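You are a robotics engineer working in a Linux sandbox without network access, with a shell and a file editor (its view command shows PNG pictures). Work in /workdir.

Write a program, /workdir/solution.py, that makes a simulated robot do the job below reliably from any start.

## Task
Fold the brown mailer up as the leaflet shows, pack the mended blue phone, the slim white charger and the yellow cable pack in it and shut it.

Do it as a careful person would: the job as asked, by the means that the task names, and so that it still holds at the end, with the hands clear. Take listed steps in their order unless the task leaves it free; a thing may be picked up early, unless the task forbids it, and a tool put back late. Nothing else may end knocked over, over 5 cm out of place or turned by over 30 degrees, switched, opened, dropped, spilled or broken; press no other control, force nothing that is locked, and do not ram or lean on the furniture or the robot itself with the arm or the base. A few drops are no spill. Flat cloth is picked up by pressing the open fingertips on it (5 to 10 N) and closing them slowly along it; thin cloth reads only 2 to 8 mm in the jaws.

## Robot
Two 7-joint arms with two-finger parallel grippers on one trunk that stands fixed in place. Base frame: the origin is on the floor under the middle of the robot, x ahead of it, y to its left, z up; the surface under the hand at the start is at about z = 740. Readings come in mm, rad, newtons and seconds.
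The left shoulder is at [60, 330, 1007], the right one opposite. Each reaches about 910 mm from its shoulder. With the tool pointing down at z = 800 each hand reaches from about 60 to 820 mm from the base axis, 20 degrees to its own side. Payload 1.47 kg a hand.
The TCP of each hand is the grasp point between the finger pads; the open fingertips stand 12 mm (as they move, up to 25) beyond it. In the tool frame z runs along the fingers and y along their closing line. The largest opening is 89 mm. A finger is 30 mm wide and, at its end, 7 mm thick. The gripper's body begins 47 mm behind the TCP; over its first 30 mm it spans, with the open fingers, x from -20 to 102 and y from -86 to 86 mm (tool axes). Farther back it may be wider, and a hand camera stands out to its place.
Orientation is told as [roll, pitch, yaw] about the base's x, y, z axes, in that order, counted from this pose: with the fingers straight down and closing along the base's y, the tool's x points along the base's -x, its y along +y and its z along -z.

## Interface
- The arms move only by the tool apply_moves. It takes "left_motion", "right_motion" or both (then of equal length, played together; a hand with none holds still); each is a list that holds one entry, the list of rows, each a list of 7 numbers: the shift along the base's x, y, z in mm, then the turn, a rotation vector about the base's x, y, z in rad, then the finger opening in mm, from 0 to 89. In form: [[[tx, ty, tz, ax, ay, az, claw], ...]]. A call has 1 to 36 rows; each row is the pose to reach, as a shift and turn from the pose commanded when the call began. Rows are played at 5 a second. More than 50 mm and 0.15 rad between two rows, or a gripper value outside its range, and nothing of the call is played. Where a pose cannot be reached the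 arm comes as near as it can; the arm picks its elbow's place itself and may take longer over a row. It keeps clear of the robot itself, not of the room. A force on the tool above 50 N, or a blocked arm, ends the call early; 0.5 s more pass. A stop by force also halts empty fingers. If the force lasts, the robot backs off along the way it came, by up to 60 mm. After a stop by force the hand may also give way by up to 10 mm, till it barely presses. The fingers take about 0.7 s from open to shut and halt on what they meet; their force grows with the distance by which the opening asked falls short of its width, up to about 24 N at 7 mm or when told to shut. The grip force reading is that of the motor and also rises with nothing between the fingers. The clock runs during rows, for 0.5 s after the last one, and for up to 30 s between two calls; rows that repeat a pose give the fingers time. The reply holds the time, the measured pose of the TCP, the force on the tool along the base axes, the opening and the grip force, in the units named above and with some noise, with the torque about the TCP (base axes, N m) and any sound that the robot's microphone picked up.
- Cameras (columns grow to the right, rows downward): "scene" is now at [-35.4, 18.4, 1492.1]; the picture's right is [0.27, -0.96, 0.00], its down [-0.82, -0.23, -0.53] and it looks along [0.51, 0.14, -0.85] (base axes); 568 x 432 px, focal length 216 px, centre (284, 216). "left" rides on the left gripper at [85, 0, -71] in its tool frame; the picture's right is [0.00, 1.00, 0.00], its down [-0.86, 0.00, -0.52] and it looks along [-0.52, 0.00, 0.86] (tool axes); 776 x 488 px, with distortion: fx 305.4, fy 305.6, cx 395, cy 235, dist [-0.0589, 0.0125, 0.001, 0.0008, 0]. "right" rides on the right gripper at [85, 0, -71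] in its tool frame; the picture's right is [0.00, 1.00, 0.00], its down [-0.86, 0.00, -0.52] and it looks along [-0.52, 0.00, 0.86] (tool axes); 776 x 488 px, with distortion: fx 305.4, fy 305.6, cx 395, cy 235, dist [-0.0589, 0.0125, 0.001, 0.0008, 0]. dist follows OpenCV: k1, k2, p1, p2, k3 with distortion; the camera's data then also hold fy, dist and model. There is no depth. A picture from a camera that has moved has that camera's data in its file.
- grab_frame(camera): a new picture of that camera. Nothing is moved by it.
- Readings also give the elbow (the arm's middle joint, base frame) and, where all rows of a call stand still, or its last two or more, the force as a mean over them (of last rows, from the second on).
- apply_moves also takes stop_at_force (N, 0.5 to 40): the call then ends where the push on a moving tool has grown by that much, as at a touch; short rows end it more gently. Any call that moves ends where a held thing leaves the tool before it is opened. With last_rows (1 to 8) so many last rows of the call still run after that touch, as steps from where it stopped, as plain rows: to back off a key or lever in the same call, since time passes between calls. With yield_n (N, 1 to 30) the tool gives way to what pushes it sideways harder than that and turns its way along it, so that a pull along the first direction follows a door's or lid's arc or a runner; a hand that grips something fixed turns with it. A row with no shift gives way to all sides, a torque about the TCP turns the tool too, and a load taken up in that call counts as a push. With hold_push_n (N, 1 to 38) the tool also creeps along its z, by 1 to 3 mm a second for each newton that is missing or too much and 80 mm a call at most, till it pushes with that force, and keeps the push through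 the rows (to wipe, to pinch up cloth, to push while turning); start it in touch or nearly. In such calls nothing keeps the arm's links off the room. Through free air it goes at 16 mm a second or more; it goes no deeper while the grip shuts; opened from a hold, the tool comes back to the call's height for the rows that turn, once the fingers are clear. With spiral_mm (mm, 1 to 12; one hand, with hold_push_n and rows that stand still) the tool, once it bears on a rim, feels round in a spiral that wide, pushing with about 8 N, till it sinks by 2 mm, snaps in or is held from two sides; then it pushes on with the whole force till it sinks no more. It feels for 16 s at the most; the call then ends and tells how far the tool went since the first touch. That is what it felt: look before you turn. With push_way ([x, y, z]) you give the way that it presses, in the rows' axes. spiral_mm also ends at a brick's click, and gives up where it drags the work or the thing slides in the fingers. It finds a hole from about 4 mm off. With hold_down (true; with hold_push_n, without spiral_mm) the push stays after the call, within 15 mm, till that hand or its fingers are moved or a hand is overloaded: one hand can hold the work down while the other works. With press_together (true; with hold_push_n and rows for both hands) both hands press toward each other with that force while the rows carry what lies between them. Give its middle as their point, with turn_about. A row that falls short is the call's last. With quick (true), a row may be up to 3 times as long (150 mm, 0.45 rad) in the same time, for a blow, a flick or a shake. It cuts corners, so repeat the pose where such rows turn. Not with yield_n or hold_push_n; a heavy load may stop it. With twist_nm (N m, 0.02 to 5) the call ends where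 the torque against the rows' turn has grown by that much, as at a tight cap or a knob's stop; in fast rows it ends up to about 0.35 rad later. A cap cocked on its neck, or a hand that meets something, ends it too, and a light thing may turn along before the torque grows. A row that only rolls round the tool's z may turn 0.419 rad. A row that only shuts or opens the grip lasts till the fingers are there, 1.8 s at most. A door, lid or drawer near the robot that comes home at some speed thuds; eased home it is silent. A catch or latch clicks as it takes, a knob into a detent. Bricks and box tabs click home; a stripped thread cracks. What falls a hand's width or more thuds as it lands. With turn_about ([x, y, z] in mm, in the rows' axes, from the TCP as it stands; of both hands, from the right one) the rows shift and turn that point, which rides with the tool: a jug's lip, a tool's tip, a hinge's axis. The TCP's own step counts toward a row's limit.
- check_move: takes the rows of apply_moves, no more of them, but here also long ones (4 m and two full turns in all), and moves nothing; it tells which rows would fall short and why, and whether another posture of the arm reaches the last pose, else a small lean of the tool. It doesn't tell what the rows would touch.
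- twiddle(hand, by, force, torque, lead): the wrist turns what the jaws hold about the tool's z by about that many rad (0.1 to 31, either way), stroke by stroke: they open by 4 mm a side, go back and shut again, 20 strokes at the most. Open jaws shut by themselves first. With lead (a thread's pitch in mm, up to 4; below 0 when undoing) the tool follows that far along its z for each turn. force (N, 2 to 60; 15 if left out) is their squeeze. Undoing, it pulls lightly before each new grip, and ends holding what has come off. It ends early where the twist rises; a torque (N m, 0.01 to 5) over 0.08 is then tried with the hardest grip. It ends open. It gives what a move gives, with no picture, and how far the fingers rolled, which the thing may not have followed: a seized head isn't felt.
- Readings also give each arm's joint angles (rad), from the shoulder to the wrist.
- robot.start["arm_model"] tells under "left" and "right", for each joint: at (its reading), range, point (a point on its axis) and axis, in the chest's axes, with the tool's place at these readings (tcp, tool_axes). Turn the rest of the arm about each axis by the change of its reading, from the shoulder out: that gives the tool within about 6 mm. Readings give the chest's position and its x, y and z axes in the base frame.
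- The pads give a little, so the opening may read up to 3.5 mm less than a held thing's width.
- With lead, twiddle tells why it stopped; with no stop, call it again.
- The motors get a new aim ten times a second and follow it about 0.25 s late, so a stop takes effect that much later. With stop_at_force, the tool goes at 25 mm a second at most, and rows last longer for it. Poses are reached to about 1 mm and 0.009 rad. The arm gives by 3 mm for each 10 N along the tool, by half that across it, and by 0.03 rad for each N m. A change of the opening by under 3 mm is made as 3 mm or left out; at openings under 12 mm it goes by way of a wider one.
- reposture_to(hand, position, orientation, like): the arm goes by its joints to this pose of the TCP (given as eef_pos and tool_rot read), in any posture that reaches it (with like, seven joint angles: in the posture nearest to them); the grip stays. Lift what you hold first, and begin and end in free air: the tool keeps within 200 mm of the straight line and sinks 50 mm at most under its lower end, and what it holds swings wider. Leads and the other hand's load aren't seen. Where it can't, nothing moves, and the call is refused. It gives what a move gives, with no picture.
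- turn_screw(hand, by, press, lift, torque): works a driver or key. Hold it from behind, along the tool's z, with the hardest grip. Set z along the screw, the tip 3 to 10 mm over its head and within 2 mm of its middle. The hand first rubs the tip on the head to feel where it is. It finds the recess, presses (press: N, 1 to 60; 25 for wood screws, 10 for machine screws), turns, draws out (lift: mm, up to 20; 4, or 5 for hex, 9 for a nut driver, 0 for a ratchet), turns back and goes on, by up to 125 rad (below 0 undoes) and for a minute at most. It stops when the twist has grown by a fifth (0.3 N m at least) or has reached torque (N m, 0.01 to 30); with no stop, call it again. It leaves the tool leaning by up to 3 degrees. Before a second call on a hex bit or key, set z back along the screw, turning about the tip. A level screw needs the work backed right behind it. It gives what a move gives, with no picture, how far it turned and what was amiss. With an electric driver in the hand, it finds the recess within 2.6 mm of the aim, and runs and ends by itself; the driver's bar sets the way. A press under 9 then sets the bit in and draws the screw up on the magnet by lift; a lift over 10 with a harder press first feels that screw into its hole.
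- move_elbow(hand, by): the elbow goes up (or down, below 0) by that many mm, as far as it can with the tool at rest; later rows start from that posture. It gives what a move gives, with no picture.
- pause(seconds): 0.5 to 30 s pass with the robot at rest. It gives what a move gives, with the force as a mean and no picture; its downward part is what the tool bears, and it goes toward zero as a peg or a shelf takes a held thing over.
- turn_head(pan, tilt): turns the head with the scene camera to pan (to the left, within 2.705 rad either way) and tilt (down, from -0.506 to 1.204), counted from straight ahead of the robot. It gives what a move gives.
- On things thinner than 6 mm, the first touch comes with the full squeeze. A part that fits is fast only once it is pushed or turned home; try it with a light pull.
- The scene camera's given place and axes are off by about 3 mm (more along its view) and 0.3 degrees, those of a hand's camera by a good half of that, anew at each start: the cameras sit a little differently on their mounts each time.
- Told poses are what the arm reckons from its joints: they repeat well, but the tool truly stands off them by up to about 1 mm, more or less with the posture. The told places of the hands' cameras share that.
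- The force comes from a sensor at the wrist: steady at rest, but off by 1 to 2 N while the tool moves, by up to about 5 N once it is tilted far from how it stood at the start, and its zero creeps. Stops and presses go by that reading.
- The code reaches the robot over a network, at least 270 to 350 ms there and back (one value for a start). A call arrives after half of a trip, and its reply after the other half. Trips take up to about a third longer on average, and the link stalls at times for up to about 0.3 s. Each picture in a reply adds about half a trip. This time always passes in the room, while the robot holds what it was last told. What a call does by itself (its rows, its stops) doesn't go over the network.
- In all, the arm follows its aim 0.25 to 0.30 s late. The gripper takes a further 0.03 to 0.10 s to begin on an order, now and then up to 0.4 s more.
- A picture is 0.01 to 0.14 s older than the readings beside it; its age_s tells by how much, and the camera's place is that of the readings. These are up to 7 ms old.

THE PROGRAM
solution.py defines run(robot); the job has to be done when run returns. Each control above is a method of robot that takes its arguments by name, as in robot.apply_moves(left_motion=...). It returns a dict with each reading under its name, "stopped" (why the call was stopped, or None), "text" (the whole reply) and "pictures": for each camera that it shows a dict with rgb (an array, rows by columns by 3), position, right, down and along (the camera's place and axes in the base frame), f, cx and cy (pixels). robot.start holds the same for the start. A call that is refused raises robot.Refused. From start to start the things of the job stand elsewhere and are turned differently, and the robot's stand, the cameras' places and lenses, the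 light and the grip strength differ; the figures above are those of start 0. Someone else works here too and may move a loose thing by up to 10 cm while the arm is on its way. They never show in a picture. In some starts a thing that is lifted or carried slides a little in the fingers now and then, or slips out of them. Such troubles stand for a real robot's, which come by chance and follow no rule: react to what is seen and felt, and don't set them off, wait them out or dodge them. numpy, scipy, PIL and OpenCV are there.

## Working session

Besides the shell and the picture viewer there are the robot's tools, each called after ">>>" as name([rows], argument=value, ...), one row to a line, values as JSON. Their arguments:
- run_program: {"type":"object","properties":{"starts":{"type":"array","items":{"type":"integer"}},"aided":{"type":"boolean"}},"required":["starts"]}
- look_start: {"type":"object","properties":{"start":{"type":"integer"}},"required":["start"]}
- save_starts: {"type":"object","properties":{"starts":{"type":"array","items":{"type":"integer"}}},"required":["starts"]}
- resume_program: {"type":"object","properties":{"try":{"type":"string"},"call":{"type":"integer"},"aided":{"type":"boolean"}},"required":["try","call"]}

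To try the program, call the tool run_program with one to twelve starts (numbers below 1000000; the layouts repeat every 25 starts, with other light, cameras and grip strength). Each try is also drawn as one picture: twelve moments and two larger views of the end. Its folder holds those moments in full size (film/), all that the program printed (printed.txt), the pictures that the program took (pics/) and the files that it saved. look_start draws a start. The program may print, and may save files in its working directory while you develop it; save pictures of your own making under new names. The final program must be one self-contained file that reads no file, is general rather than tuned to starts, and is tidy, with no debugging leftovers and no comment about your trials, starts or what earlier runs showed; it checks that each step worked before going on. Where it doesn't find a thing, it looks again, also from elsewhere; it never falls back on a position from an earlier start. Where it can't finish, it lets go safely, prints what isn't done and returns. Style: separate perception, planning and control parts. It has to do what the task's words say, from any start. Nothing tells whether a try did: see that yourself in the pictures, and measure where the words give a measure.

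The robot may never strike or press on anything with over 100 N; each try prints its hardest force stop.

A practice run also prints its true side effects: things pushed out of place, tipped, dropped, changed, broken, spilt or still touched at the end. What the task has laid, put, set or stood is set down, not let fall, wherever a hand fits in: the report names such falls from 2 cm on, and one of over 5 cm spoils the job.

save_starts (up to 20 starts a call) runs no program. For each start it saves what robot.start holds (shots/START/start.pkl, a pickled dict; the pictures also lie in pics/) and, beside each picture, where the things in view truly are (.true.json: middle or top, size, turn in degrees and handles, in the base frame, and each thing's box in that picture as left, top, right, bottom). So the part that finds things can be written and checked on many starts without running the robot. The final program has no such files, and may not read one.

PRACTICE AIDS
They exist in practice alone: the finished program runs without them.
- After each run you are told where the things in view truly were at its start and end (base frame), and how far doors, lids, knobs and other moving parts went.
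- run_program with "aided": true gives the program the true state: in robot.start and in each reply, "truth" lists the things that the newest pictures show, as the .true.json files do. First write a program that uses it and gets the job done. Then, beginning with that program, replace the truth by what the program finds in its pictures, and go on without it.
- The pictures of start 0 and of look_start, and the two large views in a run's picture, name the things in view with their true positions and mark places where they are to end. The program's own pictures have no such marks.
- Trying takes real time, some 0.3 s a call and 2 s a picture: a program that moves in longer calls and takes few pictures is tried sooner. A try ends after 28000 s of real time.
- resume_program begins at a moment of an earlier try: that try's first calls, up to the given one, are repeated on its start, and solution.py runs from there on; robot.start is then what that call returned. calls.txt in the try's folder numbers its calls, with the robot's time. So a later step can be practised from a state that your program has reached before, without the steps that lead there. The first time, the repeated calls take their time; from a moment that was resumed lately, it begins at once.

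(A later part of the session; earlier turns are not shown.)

```bash
cd /workdir; cut -c1-175 runs/045_start0/log.txt | head -90
```

```text
18 hold r [-35.3 -54.9   6.9] F [ 1.7  2.3 31.1]  @423,274,741 y-18 t0 
23 table l [202.5 107.    3.5] F [-1.4 -0.   1.2]  @423,274,741 y-18 t0 stopped in row 9 (
24 pressed l [203.  107.3   2.9] F [-0.4  0.1  3.5]  @423,274,741 y-18 t0 
28 edge l [192.4 103.7   2.3] F [7.2 3.2 1. ]  @423,274,741 y-17 t0 
31 follow 12 l [188.5 104.   36.8] F [6.1 2.3 0.1] bw=7.1 lid=6.3 llw=1.9 @423,274,741 y-17 t0 
34 follow 24 l [176.7 103.9  71. ] F [5.1 2.6 0.7] bw=14.7 lid=13.2 llw=2.7 @423,274,742 y-17 t0 
36 follow 35 l [160.5 103.9 100. ] F [5.3 2.1 1.4] bw=24.8 lid=14.4 llw=3.0 @423,274,741 y-17 t0 
39 follow 46 l [139.3 103.6 125.8] F [4.6 1.3 2.5] bw=35.9 lid=14.3 llw=3.0 @423,274,741 y-17 t0 
41 free l [160.3 110.5 131.4] F [-1.  -0.4 -0.2] bw=9.0 lid=-1.8 llw=1.2 @423,274,741 y-17 t0 
46 edge l [191.6 116.3  19.3] F [4.4 1.6 0.6] bw=9.7 lid=-1.8 llw=1.2 @423,274,741 y-17 t0 
48 follow 21 l [181.7 116.2  57.4] F [3.6 1.4 0.9] bw=19.6 lid=2.8 llw=1.2 @423,274,741 y-17 t0 
51 follow 34 l [163.7 116.1  91.6] F [3.3 1.1 0.6] bw=29.4 lid=7.4 llw=1.2 @423,274,741 y-17 t0 
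54 follow 47 l [138.6 115.9 121.4] F [ 2.4 -0.6  0.5] bw=40.2 lid=10.5 llw=1.2 @423,275,741 y-17 t0 
60 120 l [-56.2 115.9 144.3] F [ 0.6 -0.2  0.2] bw=114.3 lid=8.0 llw=1.3 @423,275,742 y-17 t0 
64 rest l [120.2 159.9 189. ] F [-0.4 -0.6 -0.2] bw=50.2 lid=0.8 llw=1.3 @423,275,741 y-17 t0 
78 hold r [   0.5 -200.     2.6] F [ 1.2 -0.  29.5] lid=0.8 llw=1.2 @423,275,742 y-17 t0 
80 behind l [203.6 120.7  95.7] F [-0.4 -0.4  0.1] bw=50.2 lid=0.8 llw=1.2 @423,275,742 y-17 t0 
85 128 l [-22.3 120.  119.4] F [ 0.6 -0.5  0.4] lid=5.2 llw=3.2 @423,275,742 y-17 t0 
90 137 l [ 32.5 -30.1  37.3] F [0.9 0.5 2.3] bw=133.9 riw=0.8 lid=0.8 @423,275,741 y-17 t0 
94 press l [ 27.  -29.9  28.4] F [ 1.7 -2.4 16.7] bw=144.6 lbe=-17.2 rbe=-17.2 riw=0.8 lid=0.8 @423,275,741 y-17 t0 
103 held l [ 26.1 -29.8  26.3] F [ 2.5 -0.5 10.5] bw=147.9 lbe=-27.8 rbe=-27.8 riw=0.8 lid=0.8 @423,275,741 y-17 t0 
109 back wall l [109.9 199.8 170.3] F [-0.5 -0.4 -0.4] lbe=-12.5 rbe=-12.5 riw=0.8 lid=1.5 llw=1.2 @423,275,742 y-17 t0 
117 grip l [ 71.3  -0.9 215.9] F [-0.4  0.2 -0.1] bw=85.5 lbe=-12.5 rbe=-12.5 lid=0.9 llw=1.2 @420,277,742 y-18 t0 
120 carried l [ 71.6  -1.7 214.8] F [-0.8 -0.1 -0.1] bw=84.8 lbe=-12.5 rbe=-12.5 lid=0.8 llw=1.2 tf=1.2 @482,291,742 y4 t0 
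124 squared l [-54.4  38.7 265.8] F [-0.3 -0.2  0.1] bw=85.0 lbe=-12.5 lid=0.8 llw=1.2 tf=1.2 @482,291,741 y4 t0 
138 hold r [11.3 -0.4  3.1] F [ 0.9 -0.3 30.2] bw=84.9 lbe=-12.5 rbe=-12.5 lid=0.8 llw=1.2 @482,291,741 y4 t0 
142 table l [-107.2   64.5    3.7] F [-0.1  0.5  1. ] bw=84.9 lbe=-12.5 rbe=-12.5 lid=0.8 @482,291,741 y4 t0 stopped in row 5 (
143 pressed l [-106.8   64.5    3.2] F [-2.   0.9  7.1] bw=84.9 lbe=-12.5 rbe=-12.5 lid=0.8 @482,291,741 y4 t0 
147 edge l [-95.   64.8   2.7] F [-5.7 -0.7  6.4] bw=84.9 lbe=-12.5 rbe=-12.5 lid=0.8 @482,291,741 y4 t0 
149 follow 15 l [-93.1  64.8  16.3] F [-8.6  0.2 -1.8] fw=11.9 bw=84.9 lbe=-12.5 rbe=-12.5 lid=0.8 @482,291,741 y4 t0 
151 follow 30 l [-86.2  65.3  31.9] F [-9.8  1.3  0. ] fw=26.7 bw=84.9 lbe=-12.5 rbe=-12.5 lid=0.8 @482,291,741 y3 t0 
153 follow 45 l [-75.3  65.3  47.1] F [-10.3   1.2   3.7] fw=43.1 bw=84.9 lbe=-12.5 rbe=-12.5 lid=0.8 @482,291,741 y3 t0 
155 free l [-95.   64.2  56.4] F [-0.4  0.4 -0.1] fw=16.7 bw=84.9 lbe=-12.5 rbe=-12.5 lid=0.8 @482,291,741 y3 t0 
159 edge l [-90.4  65.2   8.2] F [-7.2  0.6  1.7] fw=16.0 bw=84.9 lbe=-12.5 rbe=-12.5 lid=0.8 @483,291,741 y3 t0 
161 follow 35 l [-81.8  64.9  27.7] F [-5.8  0.   0.1] fw=34.9 bw=84.9 lbe=-12.5 rbe=-12.5 lid=0.8 @483,291,741 y3 t0 
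164 follow 54 l [-66.   64.8  44.1] F [-5.3 -0.8  0.7] fw=55.1 bw=84.9 lbe=-12.5 rbe=-12.5 lid=0.8 @483,292,741 y3 t0 
168 110 l [-16.9  65.   54.2] F [-3.6 -0.   3.1] fw=104.9 bw=84.9 lbe=-12.5 rbe=-12.5 lid=0.8 llw=1.1 @483,292,741 y3 t0 
172 rest l [-124.7   65.5   84.1] F [-0.9 -0.   0. ] fw=52.2 bw=84.9 lbe=-12.5 rbe=-12.4 lid=0.8 @483,292,741 y3 t0 
187 hold r [  12.7 -135.4    3.1] F [-0.6 -0.9 35.9] fw=52.1 bw=83.8 rbe=-12.4 rwt=0.9 lid=0.8 @483,291,742 y3 t0 
194 137 l [-32.2 -39.7  37.6] F [-3.9  1.1  1.8] fw=134.2 bw=83.8 rbe=-12.4 rwt=0.9 lid=0.8 @483,291,741 y3 t0 
198 press l [-24.9 -39.8  29.3] F [-7.9  0.2 12.2] fw=145.3 bw=83.8 lfe=-18.5 rfe=-18.5 rbe=-12.4 rwt=0.9 lid=0.8 @483,291,741 y3 t0 
207 held l [-23.9 -39.8  28.3] F [-5.1  0.6  8.8] fw=147.4 bw=83.8 lfe=-26.4 rfe=-26.4 rbe=-12.4 rwt=0.9 lid=0.8 @483,291,741 y3 t0 
214 front wall l [-101.   128.7  109.6] F [-0.3  0.3  0.1] fw=87.6 bw=83.8 lfe=-11.7 rfe=-11.7 rbe=-12.4 rwt=1.0 @483,291,741 y3 t0 
walls ALL fw=87.6 bw=83.8 lfe=-11.7 rfe=-11.7 rbe=-12.4 rwt=1.0 llw=1.1 483,291,741 y3 t0
228 ear l [-31.6  68.   19.1] F [-0.3  1.   0.2] fw=80.8 lfe=154.6 rfe=-11.7 lbe=-12.4 rbe=-12.4 rwt=1.0 @483,291,741 y3 t0 
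233 held l [-31.6  68.   18.9] F [-0.4  1.   0.1] fw=80.8 lfe=154.6 rfe=-11.7 lbe=-12.4 rbe=-12.4 rwt=1.0 @483,291,741 y3 t0 
236 ear in l [-16.8 190.2  39.2] F [-0.8  1.1 -0.8] lfe=90.5 rfe=-11.7 lbe=-12.4 rbe=-12.4 rwt=1.0 @483,291,741 y3 t0 
243 ear l [30.9 67.2 19.6] F [-1.7  2.1  0.3] bw=79.7 lfe=90.5 rfe=-11.7 lbe=153.8 rbe=-12.4 rwt=1.0 llw=1.1 @483,291,741 y3 t0 
248 held l [30.7 67.1 19.7] F [-1.9  1.6  0.6] bw=79.7 lfe=90.5 rfe=-11.7 lbe=153.6 rbe=-12.4 rwt=1.0 llw=1.1 @483,291,741 y3 t0 
251 ear in l [ 15.3 189.3  39.5] F [-0.9  0.6  0.3] lfe=90.5 rfe=-11.7 lbe=89.4 rbe=-12.4 rwt=1.0 @483,291,741 y3 t0 
263 hold l [-1.2 41.5  5. ] F [-3.7  0.6 32. ] fw=80.7 bw=79.7 lfe=90.5 rfe=-11.7 lbe=89.4 rbe=-12.4 rwt=1.0 @483,291,741 y3 t0 
278 ear r [-30.  -67.2  19.8] F [3.6 1.8 0.6] fw=80.5 bw=79.7 lfe=90.5 rfe=153.0 lbe=89.4 rbe=-12.3 rwt=1.0 @483,291,741 y3 t0 
283 held r [-30.2 -66.5  19.1] F [3.2 1.1 0.5] fw=80.5 bw=79.7 lfe=90.5 rfe=154.1 lbe=89.4 rbe=-12.3 rwt=1.0 @483,291,741 y3 t0 
286 ear in r [ -15.7 -188.6   39.1] F [3.  1.7 0.2] fw=80.2 bw=79.7 lfe=90.5 rfe=89.7 lbe=89.4 rbe=-12.3 rwt=1.0 @483,291,741 y3 t0 
294 ear r [ 31.2 -67.1  19.5] F [1.9 2.  0.3] fw=80.2 bw=79.8 lfe=90.5 rfe=89.7 lbe=89.4 rbe=152.9 rwt=1.0 @483,291,741 y3 t0 
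299 held r [ 31.3 -67.2  19.5] F [2.1 1.8 0.4] fw=80.2 bw=79.7 lfe=90.5 rfe=89.7 lbe=89.4 rbe=152.9 rwt=1.0 @483,291,741 y3 t0 
302 ear in r [  15.3 -189.3   39.7] F [2.4 2.3 0.1] fw=80.2 bw=79.7 lfe=90.5 rfe=89.7 lbe=89.3 rbe=89.6 rwt=1.0 @483,291,741 y3 t0 
305 front nudged r [-75.5 -88.   51.1] F [1.5 2.3 0.2] fw=92.2 bw=79.7 lfe=90.5 rfe=89.7 lbe=89.3 rbe=89.6 rwt=0.9 @483,291,741 y3 t0 
311 back nudged r [  68.1 -118.5  129.1] F [ 5.9  2.2 -0.7] fw=88.1 bw=92.2 lfe=90.5 rfe=89.7 lbe=89.3 rbe=89.6 lid=1.0 llw=1.0 rlw=10.1 @483,291,741 y3 t0 
314 nudged r [   0.5 -199.3  109.4] F [2.9 1.9 0.3] fw=88.1 bw=88.0 lfe=90.5 lbe=89.3 rwt=0.9 lid=1.0 llw=1.0 rlw=1.4 @483,291,741 y3 t0 
nudged ALL fw=88.1 bw=88.0 lfe=90.5 lbe=89.3 rwt=0.9 lid=1.0 llw=1.0 rlw=1.3 483,291,741 y3 t0
324 table r [   0.3 -223.     2.4] F [ 0.2  0.3 -0.2] fw=88.1 bw=88.0 lfe=90.5 rfe=89.7 lbe=89.3 rwt=0.9 lid=1.0 @484,291,741 y3 t0 stopped in row 7 (
325 pressed r [   0.7 -222.5    2.1] F [-0.9 -1.   4.7] fw=88.1 bw=88.0 lfe=90.5 rfe=89.7 lbe=89.3 rwt=0.9 lid=1.0 @484,291,741 y3 t0 
329 edge r [   0.7 -211.2    1.8] F [-2.1 -7.2  5. ] fw=88.1 bw=88.0 lfe=90.4 rfe=89.7 lbe=89.3 rbe=89.5 rwt=0.9 lid=1.0 @484,291,741 y3 t0 
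331 follow 18 r [   0.7 -209.3   19.5] F [-0.6 -7.2  1.1] fw=88.1 bw=88.0 lfe=90.4 rfe=89.7 lbe=89.3 rbe=89.5 row=1.9 rwt=6.6 riw=6.5 lid=1.0 @484,291,741 y3 t0 
334 follow 36 r [   0.8 -199.7   39.8] F [-0.2 -5.9  1.9] fw=88.1 bw=88.0 lfe=90.4 rfe=89.7 lbe=89.3 rbe=89.5 rwt=20.0 riw=15.4 rlw=1.3 @484,292,741 y3 t0 
336 follow 54 r [   0.7 -183.9   56. ] F [-0.9 -4.5  3.5] fw=88.1 bw=87.9 lfe=90.4 rfe=89.7 lbe=89.3 rbe=89.5 rwt=27.2 riw=28.9 rlw=1.3 @484,292,741 y3 t0 
338 free r [  -0.2 -206.8   63.3] F [-0.2  0.3 -0.2] fw=88.1 bw=87.9 lfe=90.4 rfe=89.7 lbe=89.3 rbe=89.5 rwt=8.1 riw=9.0 rlw=1.3 @484,292,741 y3 t0 
342 edge r [   0.8 -208.4    9.1] F [-1.3 -3.6  1.3] fw=88.1 bw=87.9 lfe=90.4 rfe=89.7 lbe=89.3 rbe=89.5 rwt=7.9 riw=8.9 lid=0.9 @484,292,741 y3 t0 
345 follow 36 r [   1.1 -199.3   29.3] F [-0.5 -2.7  0.6] fw=88.1 bw=87.9 lfe=90.4 rfe=89.7 lbe=89.3 rbe=89.5 rwt=17.6 riw=18.5 lid=0.9 @484,292,741 y3 t0 
347 follow 56 r [   1.6 -182.6   46.1] F [-0.  -2.4  1. ] fw=88.1 bw=87.9 lfe=90.4 rfe=89.7 lbe=89.3 rbe=89.5 rwt=27.6 riw=28.7 rlw=1.3 @484,292,741 y3 t0 
349 upright r [   0.3 -173.7   36.1] F [ 0.1 -1.8  1.2] fw=88.1 bw=87.9 lfe=90.4 rfe=89.7 lbe=89.3 rbe=89.5 row=5.6 rwt=38.1 riw=33.4 rlw=1.3 @484,292,741 y3 t0 
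351 gripped r [  -0.4 -171.6   37. ] F [1.1 2.6 0.4] fw=88.1 bw=87.9 lfe=90.4 rfe=89.7 lbe=89.3 rbe=89.5 row=7.7 rwt=42.8 riw=38.5 rlw=1.3 @484,292,741 y3 t0 
2.7
353 30 r [  -0.4 -160.3   65.2] F [ 0.9  3.  -3.2] fw=88.1 bw=87.9 lfe=90.4 rfe=89.7 lbe=89.3 rbe=89.5 row=33.9 rwt=27.8 riw=27.7 rlw=1.3 @484,292,741 y3 t0 
356 60 r [  -0.2 -133.8   89.2] F [-0.6  1.8 -7. ] fw=88.1 bw=87.9 lfe=90.4 rfe=89.7 lbe=89.3 rbe=89.5 row=62.3 rwt=14.8 riw=13.1 rlw=1.3 @484,291,742 y3 t0 
358 86 r [  -0.2 -102.8   96.9] F [ 0.2 -1.7 -6.9] fw=88.1 bw=87.8 lfe=90.4 rfe=89.7 lbe=89.3 rbe=89.5 low=1.2 row=87.2 rwt=6.2 rlw=1.3 @484,291,743 y3 t1 
365 let go r [   0.4 -136.2   90.2] F [0.2 0.1 0. ] fw=88.0 bw=87.6 lfe=90.4 rfe=89.6 lbe=89.3 rbe=89.5 row=51.6 rwt=17.6 riw=12.2 rlw=1.3 @483,292,741 y3 t0 stopped in row 7 
```

```bash
cd /workdir; ls; ls dev; cat mk; wc -l dev/*.py; cat dev/lib.py
```

```text
__pycache__
dev
lf
lg
ll
mk
pics
runs
shots
solution.py
start0
base.py
e1.py
kin.py
lay.py
lib.py
mont.py
rect.py
st.py
tops.py
x.py
#!/bin/bash
cd /workdir; cat dev/lib.py dev/st.py ${1:-dev/x.py} > solution.py; python3 -m py_compile solution.py
   23 dev/base.py
   19 dev/e1.py
   37 dev/kin.py
   13 dev/lay.py
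  145 dev/lib.py
   15 dev/mont.py
   15 dev/rect.py
  425 dev/st.py
   15 dev/tops.py
    4 dev/x.py
  711 total
import math, pickle
import numpy as np, cv2
from scipy.spatial.transform import Rotation as Rot
HANDS=('left','right')
R0=np.diag([-1.0,1.0,-1.0])
TABLE=740.0
def rpy2R(rpy): return Rot.from_euler('xyz',rpy).as_matrix()@R0
def R2rpy(R): return Rot.from_matrix(R@R0.T).as_euler('xyz')
def rod(a,t):
    K=np.array([[0,-a[2],a[1]],[a[2],0,-a[0]],[-a[1],a[0],0]])
    return np.eye(3)+np.sin(t)*K+(1-np.cos(t))*K@K
def Rx(d): return rod((1,0,0),math.radians(d))
def Ry(d): return rod((0,1,0),math.radians(d))
def Rz(d): return rod((0,0,1),math.radians(d))
def rotvec(R): return Rot.from_matrix(R).as_rotvec()
def V(*a): return np.array(a,float)
def sind(a): return math.sin(math.radians(a))
def cosd(a): return math.cos(math.radians(a))
class Chain:
    def __init__(s,start,hand):
        m=start['arm_model'][hand]
        C=np.array(start['chest axes'],float).T; c=np.array(start['chest position'],float)
        s.q0=np.array(m['at']); s.lim=np.array(m['range'])
        s.pt=np.array(m['point'])@C.T+c; s.ax=np.array(m['axis'])@C.T
        s.ax/=np.linalg.norm(s.ax,axis=1)[:,None]
        s.tcp=C@np.array(m['tcp'])+c
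        s.R=Rot.from_matrix(C@np.array(m['tool_axes']).T).as_matrix()
        s.side=1 if hand=='left' else -1
    def fk(s,q):
        R=np.eye(3); t=np.zeros(3); P=[];A=[]
        for i in range(7):
            P.append(R@s.pt[i]+t); A.append(R@s.ax[i])
            Ri=rod(s.ax[i],q[i]-s.q0[i])
            t=R@(s.pt[i]-Ri@s.pt[i])+t; R=R@Ri
        return R@s.tcp+t,R@s.R,np.array(P),np.array(A)
    def ik(s,p,R,q,iters=60,wrap=False):
        q=np.array(q,float)
        for _ in range(iters):
            pp,RR,P,A=s.fk(q)
            e=np.r_[(p-pp)/300,rotvec(R@RR.T)]
            if np.abs(e).max()<1e-3: break
            J=np.r_[np.cross(A,pp-P).T/300,A.T]
            dq=J.T@np.linalg.solve(J@J.T+1e-3*np.eye(6),e)
            q=q+dq*min(1,0.4/max(np.abs(dq).max(),1e-9))
            q7=(q[6]+np.pi)%(2*np.pi)-np.pi
            q=np.clip(q,s.lim[:,0]+0.05,s.lim[:,1]-0.05)
            if wrap: q[6]=q7
        pp,RR,P,A=s.fk(q)
        return q,np.linalg.norm(p-pp)+300*np.linalg.norm(rotvec(R@RR.T))
    def natural(s,p,R):
        w=p-247*R[:,2]; az=math.atan2(w[1]-s.pt[0][1],w[0]-s.pt[0][0])
        best=None
        for sw in (0,0.4,-0.4,0.8):
            q=V(-s.side*az+sw,0.3,-sw,1.7,0,1.3,0)
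            RR=s.fk(q)[1]; q[6]=np.dot(rotvec(R@RR.T),s.fk(q)[3][6])
            q,e=s.ik(p,R,q,wrap=True)
            c=e+abs(sw)*0.5+20*max(0,abs(q[6])-2.85)
            if best is None or c<best[0]: best=(c,q,e)
            if c<1: break
        return best[1],best[2]
def tiplen(g):
    return float(np.interp(g,[0,10,20,30,45,60,75,89],[24.3,24.8,25,24.8,23.5,21,17.2,12]))
class Bot:
    def __init__(s,robot,model=None):
        s.r=robot; s.last=robot.start; s.p={};s.R={}
        s.chain={h:Chain(model or robot.start,h) for h in HANDS}
        s.g={h:min(89.,robot.start[h+'_finger_gap']) for h in HANDS}
        for h in HANDS: s.sync(h)
    def pose(s,h): return np.array(s.last[h+'_eef_pos'],float),rpy2R(s.last[h+'_tool_rot'])
    def force(s,h): return np.array(s.last[h+'_contact_force'],float)
    def loaded(s,h,p,R,F,at):
        pp,RR,P,A=s.chain[h].fk(s.last[h+'_joint angles'])
        J=np.r_[np.cross(A,p-P).T,A.T]; F=np.array(F,float); w=np.r_[F,np.cross(at-p,F)]
        d=J@(V(0.7,0.9,1.15,1.1,1.0,1.35,2)*1e-6*(J.T@w)); z=R[:,2]
        d[:3]+=0.18*F+0.11*z*(z@F); d[3:]+=0.027e-3*w[3:]
        return p-d[:3],Rot.from_rotvec(-d[3:]).as_matrix()@R
    def sync(s,h): s.p[h],s.R[h]=s.pose(h)
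    def rows(s,h,way,step=45,astep=0.14):
        p,R,g=s.p[h],s.R[h],s.g[h]; out=[]
        for w in way:
            p2,R2,g2=w[:3]
            p2=p if p2 is None else np.array(p2,float); R2=R if R2 is None else R2; g2=g if g2 is None else g2
            rv=rotvec(R2@R.T); st=w[3] if len(w)>3 else step
            n=max(1,int(np.ceil(max(np.linalg.norm(p2-p)/st,np.linalg.norm(rv)/astep))))
            for i in range(1,n+1): out.append((p+(p2-p)*i/n,Rot.from_rotvec(rv*i/n).as_matrix()@R,g+(g2-g)*i/n))
            p,R,g=p2,R2,g2
        return out
    def play(s,rows,**kw):
        n=max(len(r) for r in rows.values())
        rows={h:r+[r[-1]]*(n-len(r)) for h,r in rows.items()}
        i=0
        while i<n:
            j=min(n,i+36)
            for h,r in rows.items():
                for k in range(i+1,j):
                    if np.linalg.norm(rotvec(r[k][1]@s.R[h].T))>2.9: j=k; break
            args={h+'_motion':[[[float(v) for v in (*(p-s.p[h]),*rotvec(R@s.R[h].T),min(89,max(0,g)))] for p,R,g in r[i:j]]] for h,r in rows.items()}
            s.last=s.r.apply_moves(**args,**kw)
            odd=[l for l in s.last['text'].split('\n') if 'reach' in l or 'short' in l or 'passed' in l]
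            if odd: print('!!',s.last['t'],odd[0][-110:])
            for h,r in rows.items():
                line=[(s.p[h],s.R[h],s.g[h])]+r[i:j]
                s.p[h],s.R[h],s.g[h]=r[j-1]
                p=s.pose(h)[0]
                if s.last['stopped'] and 'row\'s line' in s.last['stopped']:
                    best=None
                    for a,c in zip(line,line[1:]):
                        d=c[0]-a[0]; t=np.clip((p-a[0])@d/max(d@d,1e-9),-20 if a is line[0] else 0,1); q=a[0]+t*d
                        if best is None or np.linalg.norm(q-p)<best[0]: best=(np.linalg.norm(q-p),q,a,c,max(t,0))
                    _,s.p[h],a,c,t=best
                    s.R[h]=Rot.from_rotvec(t*rotvec(c[1]@a[1].T)).as_matrix()@a[1]; s.g[h]=c[2]
                elif s.last['stopped'] or odd or 'yield_n' in kw: s.sync(h)
                elif 'hold_push_n' in kw: s.p[h]=s.loaded(h,p,s.R[h],s.force(h),p+20*s.R[h][:,2])[0]
                elif np.linalg.norm(s.force(h))<2.5:
                    d=p-s.p[h]; n_=np.linalg.norm(d)
                    if n_>1.0: s.p[h]=s.p[h]+d*(1-0.5/n_)
            if s.last['stopped'] and 'held thing left' in s.last['stopped']:
                i+=int(s.last['stopped'].split()[3])-1; continue
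            if s.last['stopped'] or odd: break
            i=j
        return s.last
    def path(s,h,way,step=45,astep=0.14,**kw): return s.play({h:s.rows(h,way,step,astep)},**kw)
    def go(s,h,p=None,R=None,g=None,**kw): return s.path(h,[(p,R,g)],**kw)
    def rep(s,h,p,R):
        p=np.array(p,float); q,e=s.chain[h].natural(p,R)
        if e>3: print('no ik',h,e)
        s.last=s.r.reposture_to(hand=h,position=[float(v) for v in p],orientation=[float(v) for v in R2rpy(R)],like=[float(v) for v in q])
        s.p[h],s.R[h]=p,R
        return s.last
    def wait(s,t=0.5): s.last=s.r.pause(seconds=t); return s.last
    def look(s,c):
        s.seen=s.r.grab_frame(camera=c); return s.seen['pictures'][c]
def extra(r):
    return [l for l in r['text'].split('\n') if not (l.startswith(('t:','left_','right_','chest','head','taken')) or 'joints allow' in l)]
KEYS=['fw','bw','lfe','rfe','lbe','rbe','low','lwt','liw','row','rwt','riw','lid','llw','rlw','tf']
def angd(r):
    return {(''.join(w[0] for w in t['name'].split()[2:]) if t['name']!='brown mailer lid' else 'lid'):t['now'] for t in r.get('truth',[]) if 'now' in t and t['name'].startswith('brown')}
def angles(r):
    d=angd(r)
    return ' '.join('%s=%.1f'%(k,d[k]) for k in KEYS if k in d and abs(d[k])>0.7)+' '+' '.join('@%d,%d,%d y%d t%d'%(*t['centre'],t['yaw']+90,t['tilt']) for t in r.get('truth',[]) if t['name']=='brown mailer')
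np.set_printoptions(suppress=True,precision=1)
class Frame:
    def __init__(s,x,y,yaw): s.o=V(x,y,TABLE); s.R=Rz(yaw); s.yaw=yaw
    def p(s,*a): return s.o+s.R@np.array(a[0] if len(a)==1 else a,float)
    def loc(s,p): return s.R.T@(np.array(p,float)-s.o)
```

```bash
cd /workdir; grep -n "    def " dev/st.py; cat dev/x.py
```

```text
7:    def __init__(s,robot,start=0):
12:    def locate(s):
18:    def say(s,tag,h='left'):
24:    def all(s,tag):
28:    def att(s,yaw,lu=0,lv=0):
33:    def at(s,pt,R,g=0,x=0,y=0): return s.F.p(pt)-R@V(x,y,tiplen(g)),R,g
34:    def against(s,pt,n,R,g=0):
37:    def shift(s,h,d,**kw): return s.b.go(h,s.b.p[h]+s.F.R@np.array(d,float),**kw)
38:    def hold(s,h,u,v,R,force=30,w=3,g=0):
44:    def unhold(s,h):
46:    def turn(s,h,p,R,g=None):
49:    def follow(s,h,edge,way,force,stops,push=3.5):
56:    def pry(s,h,edge,R,g,finger,way,force,stops,push=3.5,free=True):
58:        def pose(pt): return s.at(pt,R,g,*finger)
68:    def lift(s,h,edge,R,g,finger,way,force,stops,below=8,push=4):
70:        def pose(pt): return s.at(pt,R,g,*finger)
74:    def behind(s,o,d,a,L,r,R,g=0,pad=None):
84:    def swing(s,h,p,R,g=None):
87:        def split(p,R):
102:    def travel(s,h,pose,*more):
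104:    def back_wall1(s):
109:        def edge(a): r=173.5-min(a,22)*0.06; return V(61.5+r*cosd(a)+1.5*sind(a),103,1.5+r*sind(a)-1.5*cosd(a))
116:    def carry(s,h,x,y,yaw):
121:    def square(s,x,y,yaw):
127:    def force_fold(s,h,d,force=16):
131:    def back_wall2(s):
141:    def front_wall(s,v=65):
145:        def edge(a): return V(-61.5-65*cosd(a)-1.5*sind(a),v,1.5+65*sind(a)-1.5*cosd(a))
151:    def front_wall2(s,v=-40):
157:    def ears(s,h,side):
160:        def tip(u,v,up=0): return s.at((u,side*v,w+5+up),R,0,0,lead)
166:    def floor_hold(s,h,side):
170:    def pad(s,side,v,w,g,lean,which=1,u=0):
174:    def side_pry(s,h,side):
176:        def edge(a): return d*(171.5+66*cosd(a)+1.5*sind(a))+W*(1.5+66*sind(a)-1.5*cosd(a))
184:        def arc(a):
191:    def side_top(s,h,side):
198:    def side_roll(s,h,side):
200:        def wall(a,r,g,lean,off=1.5): return P(103.2+r*cosd(a)+off*sind(a),1.5+r*sind(a)-off*cosd(a),g,lean)
211:    def side_leave(s,h,side):
216:    def floor_leave(s,h,side):
218:    def nudge(s,h,side):
220:        def tip(u,v,w): return s.at((u,side*v,w),R)
224:    def pack(s,name,width,u,v,w,yaw):
228:        def at(z,gg): return V(c[0],c[1],z)-R[:,2]*tiplen(width),R,gg
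237:    def lidp(s,phi,r,d,v=0):
240:    def flap(s,h='right'):
242:        def edge(phi,psi): return s.lidp(phi,119.6+58*cosd(psi),58*sind(psi),v)
251:    def wing_pose(s,side,pt,turn=0):
254:    def both(s,f,step=45,**kw):
256:    def wings(s):
266:    def shut(s,phi0):
269:        def flap(phi,a,r=45): return s.at(s.lidp(phi,119.6,0,-8)+V(-r*sind(a)+1.5*cosd(a)-15,0,r*cosd(a)+5),RR)
280:    def wings_in(s):
288:    def ridge(s,phi,F,R,v=8):
292:    def shut2(s,phi0,psi0):
294:        def flap(phi,a,r=45): return s.at(s.lidp(phi,119.6,0,-8)+V(-r*sind(a)+1.5*cosd(a)-15,0,r*cosd(a)+5),RR)
308:    def rim_hold(s,h,side,u=-42):
311:    def rim_leave(s,h,side,u=-42):
313:    def lid_push(s,h,side,stops):
315:        def back(phi,off=0): return s.at(s.lidp(phi,95,-1.5-off,0)+U*15+W*5,R)
319:    def tuck(s,h,side):
321:        def pose(phi,psi,lean,d=38,up=0):
328:    def corner(s,pt,n,R,F=0,h='left'):
331:    def shut3(s,phi0,psi0):
333:        def flap(phi,a,r=45): return s.corner(s.lidp(phi,119.6,0,-5)+V(-r*sind(a)+1.5*cosd(a),0,r*cosd(a)+1.5*sind(a)),(-1,0,1),RR)
334:        def wedge(phi,off=0,F=4): return s.corner(s.lidp(phi,45,-1.5-off,0),(cosd(phi),0,sind(phi)),RL,F)
350:    def rim_hold(s,h,side,u=-35):
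354:    def rim_leave(s,h,side,u=-35):
356:    def wing(s,h,side,r=58):
358:        def tip(a,phi,rho=43):
361:        def free(d,v): return s.corner(s.lidp(0,r,d,side*v),(1,side,0),R)
370:    def flap_pinch(s,h,side):
372:        def pose(psi,g,d=36,back=0,phi=0):
382:    def shut4(s):
384:        def flap(phi,a,r,F=0): return s.corner(s.lidp(phi,119.6,0,-5)+V(-r*sind(a)+1.5*cosd(a),0,r*cosd(a)+1.5*sind(a)),(cosd(a),0,sind(a)),RR,F,'right') if a>=91 and a<179 else s.corner(s.lidp(phi,119.6,0,-5)+V(-r*sind(a)+1.5*cosd(a),0,r*cosd(a)+1.5*sind(a)),(-1,0,0.01),RR,F,'right')
385:        def wedge(phi,r=45,off=0,F=4): return s.corner(s.lidp(phi,r,-1.5-off,0),(cosd(phi),0,max(0.01,sind(phi))),RL,F)
402:    def rim_hold(s,h,side,u=-35):
405:    def shut5(s):
407:        def cap(B,lean,g): return s.at(B-V(cosd(lean),0,sind(lean))*g/2,s.att(270,-lean),g)
408:        def back(phi,r): return s.lidp(phi,r,-1.5)
409:        def both(phi,psi,d,r):
def run(robot):
    s=Job(robot); b=s.b; b.g={'left':0,'right':0}; s.fixed=False
    s.rim_leave('right',-1); s.rim_hold('right',-1)
    s.flap_pinch('left',1); s.all('flap'); s.shut5()
```

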